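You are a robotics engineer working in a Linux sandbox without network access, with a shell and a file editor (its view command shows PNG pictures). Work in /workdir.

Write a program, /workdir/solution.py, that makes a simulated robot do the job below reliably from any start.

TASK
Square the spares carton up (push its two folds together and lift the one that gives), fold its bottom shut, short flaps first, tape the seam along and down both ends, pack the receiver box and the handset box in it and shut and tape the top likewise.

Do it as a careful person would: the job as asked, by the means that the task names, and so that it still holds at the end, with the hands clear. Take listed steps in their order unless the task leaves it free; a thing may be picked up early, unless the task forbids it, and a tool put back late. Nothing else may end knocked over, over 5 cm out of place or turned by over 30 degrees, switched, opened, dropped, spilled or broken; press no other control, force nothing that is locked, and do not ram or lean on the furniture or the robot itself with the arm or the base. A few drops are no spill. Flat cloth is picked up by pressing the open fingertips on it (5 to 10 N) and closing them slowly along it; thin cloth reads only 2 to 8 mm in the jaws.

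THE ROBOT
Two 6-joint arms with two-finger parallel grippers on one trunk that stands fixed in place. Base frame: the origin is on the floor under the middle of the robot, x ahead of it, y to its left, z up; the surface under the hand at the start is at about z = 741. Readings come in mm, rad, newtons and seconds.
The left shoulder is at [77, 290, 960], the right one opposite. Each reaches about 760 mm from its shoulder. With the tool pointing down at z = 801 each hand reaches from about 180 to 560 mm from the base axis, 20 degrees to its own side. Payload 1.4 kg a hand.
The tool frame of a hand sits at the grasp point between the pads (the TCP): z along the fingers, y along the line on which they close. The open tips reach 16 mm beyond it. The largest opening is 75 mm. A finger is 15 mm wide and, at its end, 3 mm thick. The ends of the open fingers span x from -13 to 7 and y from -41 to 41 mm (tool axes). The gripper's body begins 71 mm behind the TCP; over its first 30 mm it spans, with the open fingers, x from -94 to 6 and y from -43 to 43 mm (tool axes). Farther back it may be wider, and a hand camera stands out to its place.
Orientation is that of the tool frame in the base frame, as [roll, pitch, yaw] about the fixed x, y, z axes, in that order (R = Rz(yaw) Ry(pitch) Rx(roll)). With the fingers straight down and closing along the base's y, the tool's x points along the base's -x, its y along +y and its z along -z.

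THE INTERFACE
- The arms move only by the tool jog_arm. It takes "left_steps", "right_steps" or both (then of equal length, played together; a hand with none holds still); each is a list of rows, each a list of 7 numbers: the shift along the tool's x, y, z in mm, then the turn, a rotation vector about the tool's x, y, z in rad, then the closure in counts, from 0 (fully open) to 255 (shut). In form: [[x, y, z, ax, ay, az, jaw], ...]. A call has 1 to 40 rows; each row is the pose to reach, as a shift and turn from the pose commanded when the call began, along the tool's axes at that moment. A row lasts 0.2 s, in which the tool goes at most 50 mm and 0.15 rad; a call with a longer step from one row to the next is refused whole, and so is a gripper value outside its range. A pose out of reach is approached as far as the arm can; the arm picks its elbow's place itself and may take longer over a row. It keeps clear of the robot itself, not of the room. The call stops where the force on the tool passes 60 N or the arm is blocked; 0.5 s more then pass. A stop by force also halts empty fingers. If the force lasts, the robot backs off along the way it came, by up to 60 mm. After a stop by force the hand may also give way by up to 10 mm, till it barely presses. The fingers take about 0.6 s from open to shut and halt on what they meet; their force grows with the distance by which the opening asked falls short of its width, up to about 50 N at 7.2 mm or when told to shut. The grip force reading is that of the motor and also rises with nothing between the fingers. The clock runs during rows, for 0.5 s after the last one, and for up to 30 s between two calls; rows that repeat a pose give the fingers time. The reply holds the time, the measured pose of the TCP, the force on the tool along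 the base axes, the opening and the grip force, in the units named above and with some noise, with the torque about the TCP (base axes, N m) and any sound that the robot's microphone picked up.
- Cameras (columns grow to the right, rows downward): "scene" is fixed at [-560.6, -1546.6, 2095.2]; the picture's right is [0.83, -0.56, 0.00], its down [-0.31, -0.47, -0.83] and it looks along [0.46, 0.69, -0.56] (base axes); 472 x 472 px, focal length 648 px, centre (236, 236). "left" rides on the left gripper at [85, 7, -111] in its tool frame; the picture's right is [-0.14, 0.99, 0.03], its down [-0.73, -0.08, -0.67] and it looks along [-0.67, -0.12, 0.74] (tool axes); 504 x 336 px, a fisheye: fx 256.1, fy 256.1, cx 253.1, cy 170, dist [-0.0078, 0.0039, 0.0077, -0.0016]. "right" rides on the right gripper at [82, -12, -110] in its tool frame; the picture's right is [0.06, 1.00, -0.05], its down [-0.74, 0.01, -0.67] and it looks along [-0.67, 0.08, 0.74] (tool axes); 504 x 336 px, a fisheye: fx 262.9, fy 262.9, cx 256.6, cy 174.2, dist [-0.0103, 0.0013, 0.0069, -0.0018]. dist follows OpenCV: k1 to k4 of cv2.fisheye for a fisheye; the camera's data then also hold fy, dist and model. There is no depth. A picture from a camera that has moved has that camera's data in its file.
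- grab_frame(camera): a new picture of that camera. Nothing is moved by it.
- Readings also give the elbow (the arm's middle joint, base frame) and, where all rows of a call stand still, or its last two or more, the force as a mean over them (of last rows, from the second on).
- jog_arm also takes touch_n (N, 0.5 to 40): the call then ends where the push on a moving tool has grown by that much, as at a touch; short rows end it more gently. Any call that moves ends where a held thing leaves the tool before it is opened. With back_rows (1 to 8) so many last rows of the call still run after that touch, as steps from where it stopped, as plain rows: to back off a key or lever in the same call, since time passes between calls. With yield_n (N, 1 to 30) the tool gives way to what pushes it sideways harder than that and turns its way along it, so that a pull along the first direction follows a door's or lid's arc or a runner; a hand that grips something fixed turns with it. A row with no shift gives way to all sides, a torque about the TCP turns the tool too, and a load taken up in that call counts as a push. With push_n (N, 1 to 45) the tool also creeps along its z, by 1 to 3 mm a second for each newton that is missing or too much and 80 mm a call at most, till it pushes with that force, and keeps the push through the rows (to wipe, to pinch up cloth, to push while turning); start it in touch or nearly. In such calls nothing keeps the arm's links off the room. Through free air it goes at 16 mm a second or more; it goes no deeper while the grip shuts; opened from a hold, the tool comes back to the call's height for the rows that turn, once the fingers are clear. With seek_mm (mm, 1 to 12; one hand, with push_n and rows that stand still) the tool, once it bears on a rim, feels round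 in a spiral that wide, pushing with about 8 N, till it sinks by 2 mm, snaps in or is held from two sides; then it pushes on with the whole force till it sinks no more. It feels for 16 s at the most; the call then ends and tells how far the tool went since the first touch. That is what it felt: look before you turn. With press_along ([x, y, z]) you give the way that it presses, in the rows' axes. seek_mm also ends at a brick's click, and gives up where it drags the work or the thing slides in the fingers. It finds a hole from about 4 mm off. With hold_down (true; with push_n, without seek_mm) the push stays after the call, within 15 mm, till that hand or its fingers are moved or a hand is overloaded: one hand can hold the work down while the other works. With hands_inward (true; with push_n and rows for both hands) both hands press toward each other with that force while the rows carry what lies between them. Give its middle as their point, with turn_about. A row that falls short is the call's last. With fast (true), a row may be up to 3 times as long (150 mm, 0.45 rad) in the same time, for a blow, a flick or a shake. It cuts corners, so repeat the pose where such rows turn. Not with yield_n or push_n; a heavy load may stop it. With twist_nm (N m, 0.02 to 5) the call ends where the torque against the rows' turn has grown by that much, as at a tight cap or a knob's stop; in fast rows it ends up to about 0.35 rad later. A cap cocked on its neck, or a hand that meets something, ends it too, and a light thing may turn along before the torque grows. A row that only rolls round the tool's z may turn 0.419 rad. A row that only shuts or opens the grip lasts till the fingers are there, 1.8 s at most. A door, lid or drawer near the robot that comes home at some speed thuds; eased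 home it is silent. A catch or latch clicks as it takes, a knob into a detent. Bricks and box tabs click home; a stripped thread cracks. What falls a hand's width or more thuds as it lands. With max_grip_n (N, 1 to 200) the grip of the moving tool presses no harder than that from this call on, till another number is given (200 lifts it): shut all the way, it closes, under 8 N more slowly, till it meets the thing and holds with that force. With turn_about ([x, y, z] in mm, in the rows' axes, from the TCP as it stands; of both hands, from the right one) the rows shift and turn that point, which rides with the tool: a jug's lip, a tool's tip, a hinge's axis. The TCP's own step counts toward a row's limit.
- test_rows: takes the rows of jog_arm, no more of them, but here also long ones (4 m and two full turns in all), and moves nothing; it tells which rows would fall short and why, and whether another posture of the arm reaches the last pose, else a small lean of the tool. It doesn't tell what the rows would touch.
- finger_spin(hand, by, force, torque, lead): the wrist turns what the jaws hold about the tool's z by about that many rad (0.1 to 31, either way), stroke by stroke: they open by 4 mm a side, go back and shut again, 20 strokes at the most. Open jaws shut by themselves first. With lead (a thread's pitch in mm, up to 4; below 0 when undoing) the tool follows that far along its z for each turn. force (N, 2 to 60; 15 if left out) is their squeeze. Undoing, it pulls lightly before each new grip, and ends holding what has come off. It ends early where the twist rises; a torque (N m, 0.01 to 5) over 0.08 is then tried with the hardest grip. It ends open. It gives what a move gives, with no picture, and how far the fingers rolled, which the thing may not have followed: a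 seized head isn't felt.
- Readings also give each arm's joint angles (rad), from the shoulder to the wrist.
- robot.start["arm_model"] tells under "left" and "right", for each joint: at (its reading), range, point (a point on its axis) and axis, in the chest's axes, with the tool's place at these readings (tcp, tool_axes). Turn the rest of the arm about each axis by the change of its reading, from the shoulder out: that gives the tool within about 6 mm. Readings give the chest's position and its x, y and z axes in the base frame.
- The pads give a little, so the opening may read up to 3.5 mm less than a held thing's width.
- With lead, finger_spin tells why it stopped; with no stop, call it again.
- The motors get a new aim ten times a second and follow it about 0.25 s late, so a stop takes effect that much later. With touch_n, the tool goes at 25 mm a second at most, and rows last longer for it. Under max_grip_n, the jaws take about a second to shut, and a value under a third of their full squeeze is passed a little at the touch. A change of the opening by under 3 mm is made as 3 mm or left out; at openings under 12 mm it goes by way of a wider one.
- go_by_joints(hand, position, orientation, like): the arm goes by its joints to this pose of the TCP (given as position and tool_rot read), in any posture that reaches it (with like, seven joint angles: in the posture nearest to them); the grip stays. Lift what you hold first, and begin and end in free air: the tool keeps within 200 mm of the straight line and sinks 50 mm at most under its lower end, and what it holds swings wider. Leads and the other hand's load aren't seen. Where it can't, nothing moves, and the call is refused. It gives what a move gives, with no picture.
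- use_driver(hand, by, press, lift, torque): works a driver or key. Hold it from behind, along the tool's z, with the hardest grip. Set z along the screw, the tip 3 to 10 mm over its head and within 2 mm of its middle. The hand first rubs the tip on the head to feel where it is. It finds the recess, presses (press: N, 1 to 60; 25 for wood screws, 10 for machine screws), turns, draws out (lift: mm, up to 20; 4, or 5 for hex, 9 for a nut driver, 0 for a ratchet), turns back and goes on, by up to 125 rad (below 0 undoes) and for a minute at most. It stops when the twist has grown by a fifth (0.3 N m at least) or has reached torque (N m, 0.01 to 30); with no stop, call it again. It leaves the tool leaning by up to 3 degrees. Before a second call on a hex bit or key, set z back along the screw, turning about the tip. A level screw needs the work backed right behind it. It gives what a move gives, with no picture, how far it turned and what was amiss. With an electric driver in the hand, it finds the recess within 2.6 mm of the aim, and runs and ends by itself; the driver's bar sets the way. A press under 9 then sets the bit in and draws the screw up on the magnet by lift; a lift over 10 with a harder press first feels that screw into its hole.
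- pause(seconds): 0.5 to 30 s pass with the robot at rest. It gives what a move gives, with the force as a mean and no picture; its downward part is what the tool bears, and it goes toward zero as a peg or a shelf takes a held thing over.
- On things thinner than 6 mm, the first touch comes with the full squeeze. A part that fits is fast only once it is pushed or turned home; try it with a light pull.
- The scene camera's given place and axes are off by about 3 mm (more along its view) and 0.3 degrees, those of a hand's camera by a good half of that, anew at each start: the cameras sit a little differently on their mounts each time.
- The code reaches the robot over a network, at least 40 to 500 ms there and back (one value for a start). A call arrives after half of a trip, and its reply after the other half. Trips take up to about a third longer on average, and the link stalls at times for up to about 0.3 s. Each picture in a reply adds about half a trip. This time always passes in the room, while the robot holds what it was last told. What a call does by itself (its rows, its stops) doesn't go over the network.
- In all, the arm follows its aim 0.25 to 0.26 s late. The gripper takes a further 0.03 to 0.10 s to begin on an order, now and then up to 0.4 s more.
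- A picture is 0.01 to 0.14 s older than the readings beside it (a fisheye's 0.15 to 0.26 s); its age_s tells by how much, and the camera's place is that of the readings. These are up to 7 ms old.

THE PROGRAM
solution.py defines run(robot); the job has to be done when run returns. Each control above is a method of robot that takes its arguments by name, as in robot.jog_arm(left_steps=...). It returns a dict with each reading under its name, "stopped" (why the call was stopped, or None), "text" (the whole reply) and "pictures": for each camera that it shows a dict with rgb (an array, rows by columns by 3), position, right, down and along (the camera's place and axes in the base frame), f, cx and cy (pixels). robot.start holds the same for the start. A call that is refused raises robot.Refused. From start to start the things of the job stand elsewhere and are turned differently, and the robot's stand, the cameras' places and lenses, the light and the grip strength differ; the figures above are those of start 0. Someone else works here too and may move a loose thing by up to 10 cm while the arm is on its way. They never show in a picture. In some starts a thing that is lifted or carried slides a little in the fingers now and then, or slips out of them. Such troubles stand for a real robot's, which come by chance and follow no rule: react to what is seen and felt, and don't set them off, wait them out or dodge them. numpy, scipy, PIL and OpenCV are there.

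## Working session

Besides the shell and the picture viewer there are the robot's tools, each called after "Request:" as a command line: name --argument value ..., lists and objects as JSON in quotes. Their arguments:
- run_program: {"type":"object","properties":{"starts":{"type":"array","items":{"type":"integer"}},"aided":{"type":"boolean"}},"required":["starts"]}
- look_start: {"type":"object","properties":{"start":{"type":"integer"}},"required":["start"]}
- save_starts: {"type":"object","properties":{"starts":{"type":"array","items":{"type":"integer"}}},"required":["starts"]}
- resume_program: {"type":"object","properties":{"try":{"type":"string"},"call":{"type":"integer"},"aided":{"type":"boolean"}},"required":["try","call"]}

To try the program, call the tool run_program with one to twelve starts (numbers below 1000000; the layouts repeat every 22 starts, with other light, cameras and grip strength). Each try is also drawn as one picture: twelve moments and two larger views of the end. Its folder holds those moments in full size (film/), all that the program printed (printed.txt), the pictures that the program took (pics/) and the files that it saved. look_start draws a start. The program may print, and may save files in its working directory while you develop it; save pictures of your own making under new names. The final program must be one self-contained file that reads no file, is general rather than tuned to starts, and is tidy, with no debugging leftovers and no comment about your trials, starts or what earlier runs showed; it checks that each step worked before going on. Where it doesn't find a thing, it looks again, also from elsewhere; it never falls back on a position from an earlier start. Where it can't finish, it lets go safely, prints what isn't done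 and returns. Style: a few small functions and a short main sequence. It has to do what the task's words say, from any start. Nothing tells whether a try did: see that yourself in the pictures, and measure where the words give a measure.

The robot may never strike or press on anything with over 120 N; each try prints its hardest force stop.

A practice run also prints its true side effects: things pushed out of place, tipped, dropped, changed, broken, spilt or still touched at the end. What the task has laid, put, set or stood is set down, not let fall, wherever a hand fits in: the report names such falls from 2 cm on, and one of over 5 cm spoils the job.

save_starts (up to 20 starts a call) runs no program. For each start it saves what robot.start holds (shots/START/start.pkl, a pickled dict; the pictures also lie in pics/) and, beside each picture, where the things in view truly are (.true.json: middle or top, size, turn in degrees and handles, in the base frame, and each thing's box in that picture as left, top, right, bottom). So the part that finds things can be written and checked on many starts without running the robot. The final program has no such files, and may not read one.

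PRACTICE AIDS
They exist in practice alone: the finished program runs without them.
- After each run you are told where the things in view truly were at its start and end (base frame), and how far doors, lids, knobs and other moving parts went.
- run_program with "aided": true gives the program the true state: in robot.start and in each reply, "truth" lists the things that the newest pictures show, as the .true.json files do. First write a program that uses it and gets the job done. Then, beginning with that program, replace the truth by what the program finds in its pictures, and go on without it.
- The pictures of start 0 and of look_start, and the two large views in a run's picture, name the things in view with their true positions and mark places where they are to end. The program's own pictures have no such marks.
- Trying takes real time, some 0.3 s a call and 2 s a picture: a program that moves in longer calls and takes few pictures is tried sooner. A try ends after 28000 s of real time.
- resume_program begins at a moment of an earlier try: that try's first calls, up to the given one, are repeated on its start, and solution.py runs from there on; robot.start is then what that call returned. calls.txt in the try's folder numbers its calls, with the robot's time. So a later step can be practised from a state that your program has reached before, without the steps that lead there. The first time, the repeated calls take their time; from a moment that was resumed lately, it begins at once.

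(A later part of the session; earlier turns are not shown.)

View /workdir/v/a.png

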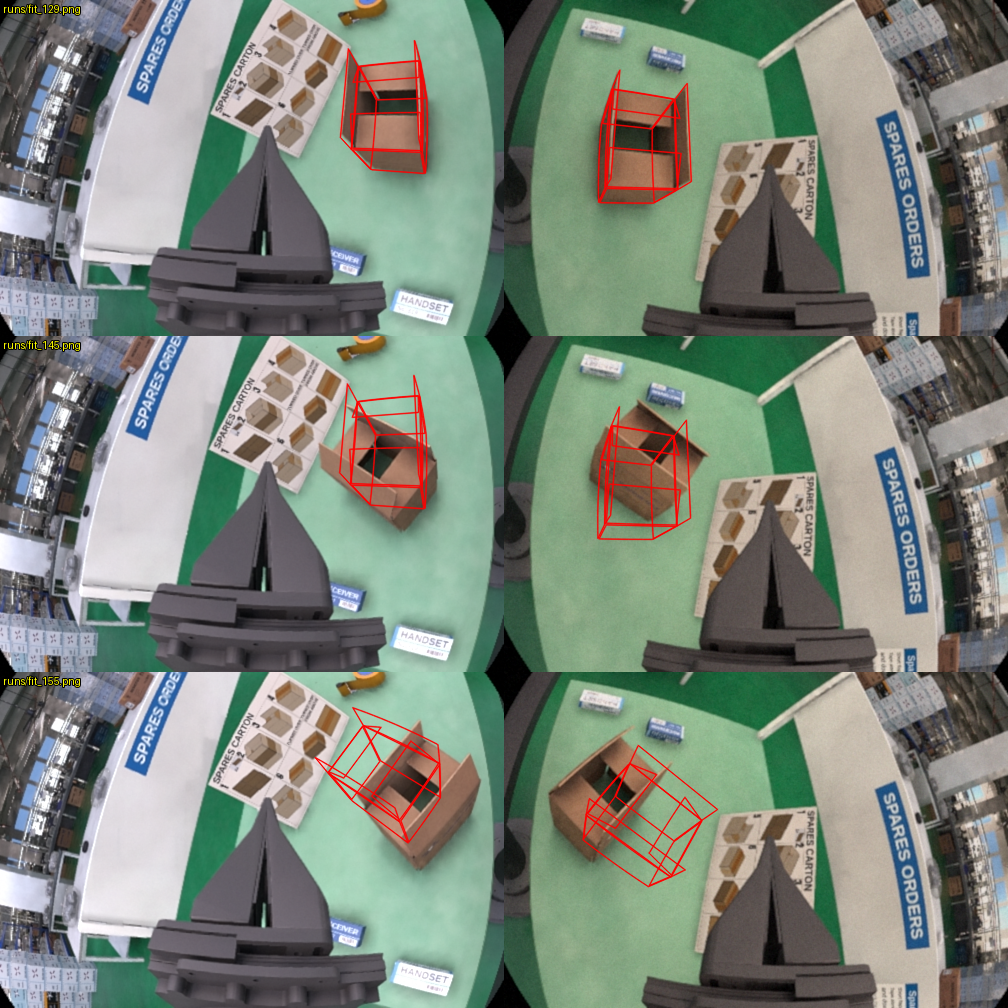

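```bash
cd /workdir && cat dev/geo.py dev/motion.py
```

```text
import itertools

import cv2
import numpy as np
from scipy.optimize import differential_evolution
from scipy.sparse import coo_matrix
from scipy.sparse.csgraph import connected_components
from scipy.spatial.transform import Rotation

X, Y, Z = np.eye(3)


def unit(v):
    return np.asarray(v, float) / np.linalg.norm(v, axis=-1, keepdims=True)


def heading(deg):
    return np.array([np.cos(np.radians(deg)), np.sin(np.radians(deg)), 0.0])


def bearing(v):
    return np.degrees(np.arctan2(v[1], v[0]))


def wrap(deg, period=360):
    return (deg + period / 2) % period - period / 2


def spin(vector):
    """Rotation matrix of a rotation vector (rad)."""
    angle = np.linalg.norm(vector)
    x, y, z = np.asarray(vector) / max(angle, 1e-12)
    k = np.array([[0, -z, y], [z, 0, -x], [-y, x, 0]])
    return np.eye(3) + np.sin(angle) * k + (1 - np.cos(angle)) * k @ k


def turn(axis, deg):
    return spin(np.radians(deg) * np.asarray(axis))


def rotvec(matrix):
    return Rotation.from_matrix(matrix).as_rotvec()


def tool_axes(fingers, closing):
    """Tool orientation with z along `fingers` and y as near to `closing` as can be."""
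    z = unit(fingers)
    x = unit(np.cross(closing, z))
    return np.c_[x, np.cross(z, x), z]


def pointing(yaw, pitch=0, roll=0):
    """Fingers raised by `pitch` from straight down toward `yaw`, then rolled about themselves."""
    return turn(Z, yaw) @ turn(Y, -pitch) @ np.diag([-1.0, 1, -1]) @ turn(Z, roll)


SHOULDER = {"left": (np.array([60.0, 300, 960]), np.eye(3)), "right": (np.array([60.0, -300, 960]), np.eye(3))}
UPPER_ARM, FOREARM, WRIST_LINK = np.array([0, 0, 264.0]), np.array([245.0, 0, 60]), 74.0
WRIST_IN_TOOL = np.array([-44.0, 0, -166.3])
TOOL_ON_FLANGE = np.array([[0, 0, 1.0], [0, 1, 0], [-1, 0, 0]])
JOINT_LIMITS = np.array([[-140, 140], [-88, 118], [-70, 85], [-88, 88], [-88, 88], [-118, 118]])
JOINT_AXES = (Z, Y, Y, Y, Z, X)
JOINT_STIFFNESS = np.array([80e3, 80e3, 80e3, 10e3, 10e3, 10e3])
JOINT_LAG = np.array([0.22, 0.55, 0.5, 0.45, 0.4, 0.3])
JOINT_PLAY = np.array([0.19, 0.03, 0.01, 0.01, 0.04, 0.02])
JOINT_BENDING = 0.07
JOINT_SAG, HAND_MIDDLE = np.array([0, 1.5, 0.42, 0.45, 1.0, 0.35]), np.array([-30.0, 0, -100])


def links(shoulder, joints):
    """Origins and orientations of the six links at these joint angles (deg)."""
    offsets = (0 * X, 20 * X, UPPER_ARM, FOREARM, WRIST_LINK * X, 0 * X)
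    (p, R), out = shoulder, []
    for offset, axis, angle in zip(offsets, JOINT_AXES, joints):
        p, R = p + R @ offset, R @ turn(axis, angle)
        out.append((p, R))
    return out


def forward(shoulder, joints):
    p, R = links(shoulder, joints)[-1]
    R = R @ TOOL_ON_FLANGE
    return p - R @ WRIST_IN_TOOL, R


def inverse(shoulder, p, R):
    """Joint angles (deg) for a tool pose, and by how much (mm) it is out of reach."""
    wrist = (p + R @ WRIST_IN_TOOL - shoulder[0]) @ shoulder[1]
    swing = bearing(wrist)
    M = turn(Z, -swing) @ shoulder[1].T @ R @ TOOL_ON_FLANGE.T
    pitch = np.arctan2(-M[2, 0], M[0, 0])
    yaw, roll = np.arcsin(np.clip(M[1, 0], -1, 1)), np.arctan2(-M[1, 2], M[1, 1])
    out = np.hypot(*wrist[:2]) - 20 - WRIST_LINK * np.cos(pitch)
    up = wrist[2] + WRIST_LINK * np.sin(pitch)
    a, b, c = UPPER_ARM[2], np.linalg.norm(FOREARM), np.hypot(out, up)
    bend = np.arccos(np.clip((c * c - a * a - b * b) / (2 * a * b), -1, 1))
    lift = np.arctan2(out, up) - np.arctan2(b * np.sin(bend), a + b * np.cos(bend))
    elbow = bend - np.arctan2(FOREARM[0], FOREARM[2])
    return np.r_[swing, np.degrees([lift, elbow, pitch - lift - elbow, yaw, roll])], max(0, c - a - b)


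class Trouble(Exception):
    """A step did not work."""


class Aim:
    """Where a hand is to be, how wide its jaws are, and with what force it pushes at a point of the tool."""

    def __init__(self, p, R, width, push=(0, 0, 0), at=(0, 0, 16)):
        self.p, self.R, self.width = np.array(p, float), R, width
        self.push, self.at = np.array(push, float), np.array(at, float)

    def but(self, **changes):
        return Aim(**{**vars(self), **changes})

    def shifted(self, by, **changes):
        return self.but(p=self.p + by, **changes)

    def toward(self, other, share):
        R = self.R @ spin(share * rotvec(self.R.T @ other.R))
        tip = self.p + self.R @ other.at
        return tip_at(tip + share * (other.tip - tip), R, self.width + share * (other.width - self.width),
                      self.push + share * (other.push - self.push), other.at)

    @property
    def tip(self):
        return self.p + self.R @ self.at


def tip_at(point, R, width=0, push=(0, 0, 0), at=(0, 0, 16)):
    return Aim(point - R @ at, R, width, push, at)


def give(shoulder, joints, point, force):
    """How far (deg) the soft joints must be led ahead for the arm to exert this force at this point."""
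    frames = links(shoulder, joints)
    axes = np.array([R @ axis for (_, R), axis in zip(frames, JOINT_AXES)])
    moments = np.cross(point - np.array([p for p, _ in frames]), force)
    return np.degrees((axes * moments).sum(1) / JOINT_STIFFNESS)


class Hand:
    """One arm. Aims are true poses: the errors of the joints' readings are allowed for here."""

    def __init__(self, rig, side):
        self.rig, self.side, self.sign = rig, side, 1 if side == "left" else -1
        self.shoulder = SHOULDER[side]
        self.zero, self.mount, self.trend = np.zeros(6), np.zeros(6), np.zeros(6)
        self.weight, self.weight_at = 0.0, np.zeros(3)
        self.commanded = self.reading()
        self.aim = Aim(*self.commanded, self.width())

    def reading(self):
        state = self.rig.state
        R = Rotation.from_euler("xyz", state[self.side + "_tool_rot"]).as_matrix()
        return np.array(state[self.side + "_position"]), R

    def width(self):
        return self.rig.state[self.side + "_grip_width"]

    def joints(self, aim):
        return inverse(self.shoulder, aim.p, aim.R)[0]

    def room(self, aim):
        """The least room (deg) that the joints have to their limits at this aim."""
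        joints, beyond = inverse(self.shoulder, aim.p, aim.R)
        return ((joints - self.zero - JOINT_LIMITS.T) * [[1], [-1]]).min() - beyond

    def load(self, joints, aim):
        return (give(self.shoulder, joints, aim.tip, aim.push)
                + give(self.shoulder, joints, aim.p + aim.R @ self.weight_at, self.weight * Z))

    def slack(self, joints, aim):
        """By how much (deg) bending and play keep the joints behind their motors."""
        sag = JOINT_SAG * give(self.shoulder, joints, aim.p + aim.R @ HAND_MIDDLE, Z)
        return sag + JOINT_BENDING * self.load(joints, aim) + JOINT_PLAY * self.trend

    def true_joints(self, p, R):
        """The joint angles that go with a reading of the tool's pose."""
        joints = inverse(SHOULDER[self.side], p, R)[0] + self.zero
        return joints - self.slack(joints, self.aim.but(p=p, R=R))

    def joints_now(self):
        return self.true_joints(*self.reading())

    def now(self):
        p, R = forward(self.shoulder, self.joints_now())
        return self.aim.but(p=p, R=R)

    def felt(self):
        """The force that the hand exerts, from how far its joints lag behind their aim."""
        joints = self.joints(self.aim)
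        per_newton = np.transpose([give(self.shoulder, joints, self.aim.tip, axis) for axis in (X, Y, Z)])
        return self.aim.push + np.linalg.lstsq(per_newton, joints - self.joints_now(), rcond=None)[0]

    def eased(self, aim, room=4):
        """The aim, leant about its tip by as little as gives the joints this much room."""
        for _ in range(30):
            if self.room(aim) >= room:
                break
            leans = [turn(unit(np.subtract(axis, 1)), 2) @ aim.R for axis in np.ndindex(3, 3, 3) if axis != (1, 1, 1)]
            aim = max((aim.but(p=aim.tip - R @ aim.at, R=R) for R in leans), key=self.room)
        return aim

    def command(self, aim):
        if self.room(aim) < 0:
            raise Trouble(f"the {self.side} hand cannot reach {aim.tip.round()} {self.joints(aim).round()}")
        joints = self.joints(aim)
        load = self.load(joints, aim)
        joints = joints - self.zero + self.slack(joints, aim) + load + self.trend * (JOINT_LAG + 0.05 * abs(load))
        return forward(SHOULDER[self.side], np.clip(joints, JOINT_LIMITS[:, 0] + 1, JOINT_LIMITS[:, 1] - 1))

    def rows(self, aims):
        """The rows of one call that lead the hand through these aims."""
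        (p0, R0), rows = self.commanded, []
        for aim in aims:
            self.trend = (self.trend + (5 * (self.joints(aim) - self.joints(self.aim))).clip(-1, 1)).clip(-1, 1)
            p, R = self.commanded = self.command(aim)
            self.aim = aim
            jaw = int(np.clip(round(255 * (1 - aim.width / 75)), 0, 255))
            rows.append([*(R0.T @ (p - p0)).tolist(), *rotvec(R0.T @ R).tolist(), jaw])
        return rows

    def anchor(self):
        """Command the pose that the hand has, so that the rows have a known origin."""
        self.aim = self.now().but(push=0 * Z)
        p, R = self.commanded = self.reading()
        self.rig.state = self.rig.robot.go_by_joints(
            hand=self.side, position=p.tolist(), orientation=Rotation.from_matrix(R).as_euler("xyz").tolist())


class Rig:
    """Both arms, and the height of the table."""

    def __init__(self, robot):
        self.robot, self.state, self.table = robot, robot.start, None
        self.hands = self.left, self.right = Hand(self, "left"), Hand(self, "right")

    def play(self, tracks):
        """Send one row for each aim of the tracks, which are of equal length."""
        for first in range(0, len(next(iter(tracks.values()))), 40):
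            rows = {hand.side + "_steps": hand.rows(aims[first:first + 40]) for hand, aims in tracks.items()}
            self.state = self.robot.jog_arm(**rows)
            if self.state["stopped"] or "short" in self.state["text"]:
                for hand in tracks:
                    hand.anchor()
                raise Trouble("a move was stopped")

    def move(self, paths, speed=100, rest=0):
        """Lead each hand through its aims (lists of equal length) in straight lines, at `speed` mm/s."""
        paths = {hand: [hand.aim, *map(hand.eased, np.ravel(way))] for hand, way in paths.items()}
        tracks = {hand: [] for hand in paths}
        for leg in range(1, len(next(iter(paths.values())))):
            count = 1
            for hand, way in paths.items():
                (p0, R0), (p1, R1) = hand.command(way[leg - 1]), hand.command(way[leg])
                length = max(np.linalg.norm(p1 - p0), 280 * np.linalg.norm(rotvec(R0.T @ R1)))
                count = max(count, int(np.ceil(length / min(0.2 * speed, 32))))
            for hand, way in paths.items():
                tracks[hand] += [hand.eased(way[leg - 1].toward(way[leg], (i + 1) / count), 0) for i in range(count)]
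        self.play({hand: track + track[-1:] * rest for hand, track in tracks.items()})

    def swing(self, aims, speed=160, rest=0):
        """Go to these aims through free air by turning each joint evenly."""
        paths = {hand: [] for hand in aims}
        for hand, aim in aims.items():
            start, end = hand.joints(hand.aim), hand.joints(hand.eased(aim))
            for share in (0.25, 0.5, 0.75):
                p, R = forward(hand.shoulder, start + share * (end - start))
                paths[hand].append(hand.aim.toward(aim, share).but(p=p, R=R))
            paths[hand].append(aim)
        self.move(paths, speed, rest)
```

```bash
cd /workdir && cat dev/job.py dev/m.py dev/go.sh dev/last.sh dev/fits.sh
```

```text
WATCH = (10, 10, -35, 75, -55, -95)
FLAT_SPOT, WORK_SPOT, TAPING_SPOT = (445, -50, -90), (460, -10, -90), (480, -30, -32)


def look(rig, hands=None):
    """Raise the hands, which must be empty, and take their pictures of the bench."""
    hands = hands or rig.hands
    rig.swing({hand: posture(hand, WATCH) for hand in hands}, rest=2)
    return [View(hand) for hand in hands]


def box_grip(hand, box):
    """The aim for gripping a box by its long sides, near its top."""
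    grips = [Aim(box.at(z=28), pointing(box.yaw + half), 75, at=0 * Z) for half in (0, 180)]
    return hand.eased(min(grips, key=lambda grip: abs(hand.joints(grip)[5])))


def take(rig, hand, thing, grip, width):
    rig.swing({hand: grip(hand, thing).shifted(120 * Z)}, rest=2)
    thing.locate([View(hand)])
    rig.move({hand: [grip(hand, thing).shifted(40 * Z), grip(hand, thing)]})
    rig.move({hand: hand.aim.but(width=width)}, rest=4)
    rig.move({hand: hand.aim.shifted(80 * Z)})


def put(rig, hand, aim):
    rig.swing({hand: aim.shifted(80 * Z)})
    rig.move({hand: aim})
    rig.move({hand: aim.but(width=75)}, rest=2)
    rig.move({hand: hand.aim.shifted(100 * Z)})


def drag(rig, spot, top, force, way=None):
    """Press on the carton with both hands, the left one astride the seam, and slide it toward this spot."""
    left, right, carton = rig.left, rig.right, rig.carton
    to, by = np.array([*spot[:2], rig.table]), np.clip(wrap(spot[2] - carton.yaw), -65, 65)
    way = -80 - by / 2 if way is None else way

    def tips(share, up=0, push=0, width=72):
        middle, yaw = carton.p + share * (to - carton.p) + (top + up) * Z, way + share * by
        return {left: tip_at(middle - 60 * heading(yaw), pointing(yaw, 30), width, -push * force * Z),
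                right: tip_at(middle + 85 * heading(yaw - 20), pointing(20, 20), 0, -push * 5 * Z)}

    rig.swing(tips(0, 75))
    rig.move({left: [tips(0, 30)[left], tips(0, 0, 1, 40)[left]]}, 40)
    rig.move({right: [tips(0)[right], tips(0, 0, 1)[right]]}, 60); peek(rig)
    rig.move(in_turn(tips(share, 0, 1, 40) for share in (0.25, 0.5, 0.75, 1)), 60); peek(rig)
    rig.move({hand: hand.now().but(push=0 * Z).shifted(75 * Z) for hand in rig.hands}, 60)
    carton.p, carton.yaw = to, carton.yaw + by


def tube(angle):
    """The carton lying on its front wall, with its end walls raised to this angle."""
    lean = 140 * np.array([np.cos(np.radians(angle)), 0, np.sin(np.radians(angle))])
    return [np.vstack([cuboid(206, 241, 6)[0] + share * lean for share in (0, 1)])]


def square(rig):
    """Push the folds together, lift the one that gives, and work the creases past square so that they stay."""
    left, right, carton = rig.left, rig.right, rig.carton
    carton.p, u = carton.at(-85), heading(carton.yaw)

    def stop(along, push=0 * Z, up=0):
        return tip_at(carton.at(along, z=up), pointing(carton.yaw, 50, -90), 0, push)

    def fold(angle, out, up, push=0 * Z, finger=1):
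        """The right hand astride the second fold: one finger behind it, the other (-1) over the top."""
        corner = carton.at(102) + turn(np.cross(u, Z), angle) @ (140 * u)
        return tip_at(corner + out * u + up * Z, pointing(carton.yaw + 180, 22, 90), 70, push, (0, -35 * finger, 16))

    rig.swing({left: stop(-102, up=60), right: fold(0, 50, 60)})
    rig.move({left: stop(-102, -2 * Z), right: fold(0, 50, -2, -2 * Z)})
    carton.p[2] = right.now().tip[2]
    rig.move({right: [fold(0, 40, 9), fold(0, -4, 9)]}, 40)
    rig.move({left: stop(-102, 16 * u - 14 * Z), right: fold(8, -2, 4, -18 * u)}, 40, rest=2)
    rig.move({left: stop(-102, 10 * u - 10 * Z), right: fold(16, -2, 0, -12 * u)}, 30)
    rig.move({left: stop(-102, 5 * u - 6 * Z), right: fold(30, -4, -6, -6 * u)}, 40); peek(rig)
    rig.move({left: stop(-102, 2 * u - 5 * Z), right: fold(50, -4, -10, -3 * u)}, 40)
    rig.move({right: [fold(angle, -4, -10, -3 * u) for angle in (70, 90, 108)]}, 40); peek(rig)
    rig.move({right: fold(108, -65, 4, -2 * u - 10 * Z, -1)}, 40); peek(rig)
    rig.move({left: stop(-210, up=15), right: fold(125, -65, 4, -8 * Z, -1)}, 60)
    rig.move({right: fold(136, -65, 4, -8 * Z, -1)}, 40, rest=10); peek(rig)
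    rig.move({right: [fold(angle, -65, 4, finger=-1) for angle in (120, 105, 90)]}, 50)
    rig.move({left: stop(-220, up=150), right: right.aim.shifted(40 * u + 60 * Z)})


def tumble(rig, pivot):
    """Pinch the end walls at `pivot` (ahead of the middle, above the table) and roll the carton over its far edge."""
    carton = rig.carton
    _, depth, height = np.ptp(carton.solids[0], axis=0)
    start, yaw = carton.at(0, pivot[0]), carton.yaw
    carton.p, carton.yaw, carton.solids = np.array([*WORK_SPOT[:2], rig.table]), WORK_SPOT[2], cuboid(206, height, depth)
    end = carton.at(0, pivot[1] - height / 2)

    def tips(share, force=0, gap=0, up=0):
        rise = heading(90 * share) @ [pivot[1], depth / 2 - pivot[0], 0]
        middle, way = start + share * (end - start) + (rise + up) * Z, yaw + share * wrap(carton.yaw - yaw)
        return {hand: tip_at(middle - (104 + gap) * hand.sign * heading(way),
                             pointing(way + 90 - 80 * hand.sign, 78, -hand.sign * (55 + 90 * share)),
                             0, force * hand.sign * heading(way)) for hand in rig.hands}

    rig.swing(tips(0, gap=80, up=130))
    rig.move(tips(0, gap=30))
    rig.move(tips(0), 50)
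    rig.move(in_turn(tips(share, 6, up=3 * (0 < share < 1)) for share in np.linspace(0, 1, 10)), 60)
    rig.move(in_turn([tips(1), tips(1, gap=30)]), 50)
    rig.move(tips(1, gap=80, up=80))


def in_turn(steps):
    """The hands' paths through these steps, each of which gives an aim for each hand."""
    steps = list(steps)
    return {hand: [step[hand] for step in steps] for hand in steps[0]}


def on_flap(hinge, inward, angle, radius, gap):
    """A point over the outer face of a flap that is folded in by `angle`, and that face's normal."""
    M = turn(np.cross(Z, inward), angle)
    return hinge + M @ (radius * Z - (4 + gap) * inward), -M @ inward


def fold_short_flaps(rig, top):
    """Fold both short flaps in, then work each one well past level, so that it stays down."""
    carton = rig.carton

    def press(hand, angle, pitch, force=0, radius=50, gap=0):
        inward = hand.sign * heading(carton.yaw)
        point, normal = on_flap(carton.at(z=top - 6) - 100 * inward, inward, angle, radius, gap)
        return tip_at(point, pointing(bearing(inward), pitch), 56, -force * normal)

    def both(*args, **kwargs):
        return {hand: press(hand, *args, **kwargs) for hand in rig.hands}

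    rig.swing(both(0, 74, radius=130, gap=50))
    rig.move(both(0, 74, radius=56, gap=20))
    rig.move(in_turn(both(angle, pitch, force, 54) for angle, pitch, force in (
        (0, 74, 0), (8, 74, 3), (15, 74, 5), (30, 63, 7), (65, 38, 6), (90, 38, 5))), 50); peek(rig)
    for hand, other in itertools.permutations(rig.hands):
        rig.move({other: press(other, 100, 60, 5, 38)}, 60)
        rig.move({hand: [press(hand, 90, 10, 4), press(hand, 115, 0, 4), press(hand, 140, 0, 4)]}, 60, rest=50); peek(rig)
        rig.move({hand: [press(hand, 115, 0), press(hand, 95, 10), press(hand, 90, 38)]}, 60)
        rig.move({other: press(other, 90, 60, 0, 38)}, 60)
    rig.move({hand: hand.aim.shifted(40 * Z) for hand in rig.hands}); peek(rig)
    rig.move(both(0, 60, radius=130, gap=20))


def standing(top, short, long):
    """The carton on end, with walls up to `top` and the short and long flaps folded in by these angles."""
    plates = []
    for inward, half, across, angle in ((X, 99, 71 * Y, short), (Y, 70, 102 * X, long)):
        for way in (inward, -inward):
            hinge = (top - 5) * Z - half * way
            for ends in ([hinge - 4 * way, -(half + 4) * way], [on_flap(hinge, way, angle, radius, 0)[0] for radius in (0, 70)]):
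                plates.append(np.vstack([ends + across, ends - across]))
    return plates


def fold_long_flaps(rig, top):
    """Fold both long flaps in at once, the far one with the left hand, and hold them down till they are creased."""
    carton = rig.carton

    def both(angle, force=0, radius=56, gap=0):
        aims = {}
        for hand in rig.hands:
            along, inward = hand.sign * heading(carton.yaw), hand.sign * heading(carton.yaw - 90)
            point, normal = on_flap(carton.at(z=top - 3) - 71 * inward, inward, angle, radius, gap + 1)
            R = turn(along, 4 + 4 * hand.sign) @ pointing(bearing(along), 52)
            push = -force * (normal + 0.2 * np.cos(np.radians(angle)) * np.cross(along, normal))
            aims[hand] = tip_at(point + np.interp(angle, [10, 40], [14, 0]) * along, R, 0, push)
        return aims

    rig.swing(both(0, radius=120, gap=20))
    rig.move(both(0, gap=20))
    for angle, force in ((0, 0), (8, 3), (15, 5), (22, 7), (30, 9)):
        rig.move(both(angle, force), 50)
    peek(rig)
    rig.move(in_turn(both(angle, 8, 50) for angle in (45, 60, 75, 90)), 50, rest=50); peek(rig)
    rig.move(in_turn(both(angle, 0, 50) for angle in (90, 70, 40)), 50)
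    rig.move({hand: hand.aim.shifted(50 * Z + 60 * hand.sign * Y) for hand in rig.hands})
def main(rig):
    L,Rh,c=rig.left,rig.right,rig.carton
    rig.move({L:L.aim.shifted(5*Z,push=0*Z)},60); rig.move({h:[h.aim.shifted(40*Z),h.aim.shifted(120*Z+70*h.sign*Y)] for h in rig.hands})
    c.locate(look(rig),(60,60,25),lambda a,b:standing(174,a,b),(60,20),(40,40))
    fold_long_flaps(rig,174); c.locate(look(rig),(60,60,25),lambda a,b:standing(174,a,b),(60,40),(40,50))
    drag(rig,TAPING_SPOT,174,16,c.yaw); c.locate(look(rig),(60,60,25),lambda a,b:standing(174,a,b),(60,40),(40,50))
#!/bin/bash
# go.sh run call [dry tweaks]: build dev/m.py for a resume; spoil solution.py if the dry run fails
cd /workdir; python3 dev/build.py m.py $1 $2 || echo "fail (" > solution.py
O=$(python3 dev/dry.py "$@" 2>&1); if [ -n "$O" ]; then grep -E "line .* in|Trouble|Error" /tmp/dry/log.txt | tail -n 7; echo "$O" | tail -n 1; cp solution.py /tmp/dry/solution.py; echo "fail (" > solution.py; fi
cat /tmp/dry/warn.txt
#!/bin/bash
# last.sh nlog npics cols scale : tail of the newest run's log, sheet of its last pictures
cd /workdir; R=$(ls -d runs/* | tail -1); date; echo $R; tail -n ${1:-30} $R/log.txt | cut -c1-220 | sed 's/\. / /g; s/\.\]/]/g; s/  */ /g; s/\[ /[/g'
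[ "${2:-0}" -gt 0 ] && dev/sheet.py v/a.png ${3:-3} ${4:-1} $(ls $R/pics/*.png | tail -n $2); true
#!/bin/bash
# fits.sh n : the newest run's last n fit pictures
cd /workdir; R=$(ls -d runs/* | tail -1); dev/sheet.py v/a.png ${2:-1} ${3:-1} $(ls $R/fit_*.png | tail -n ${1:-3})
```

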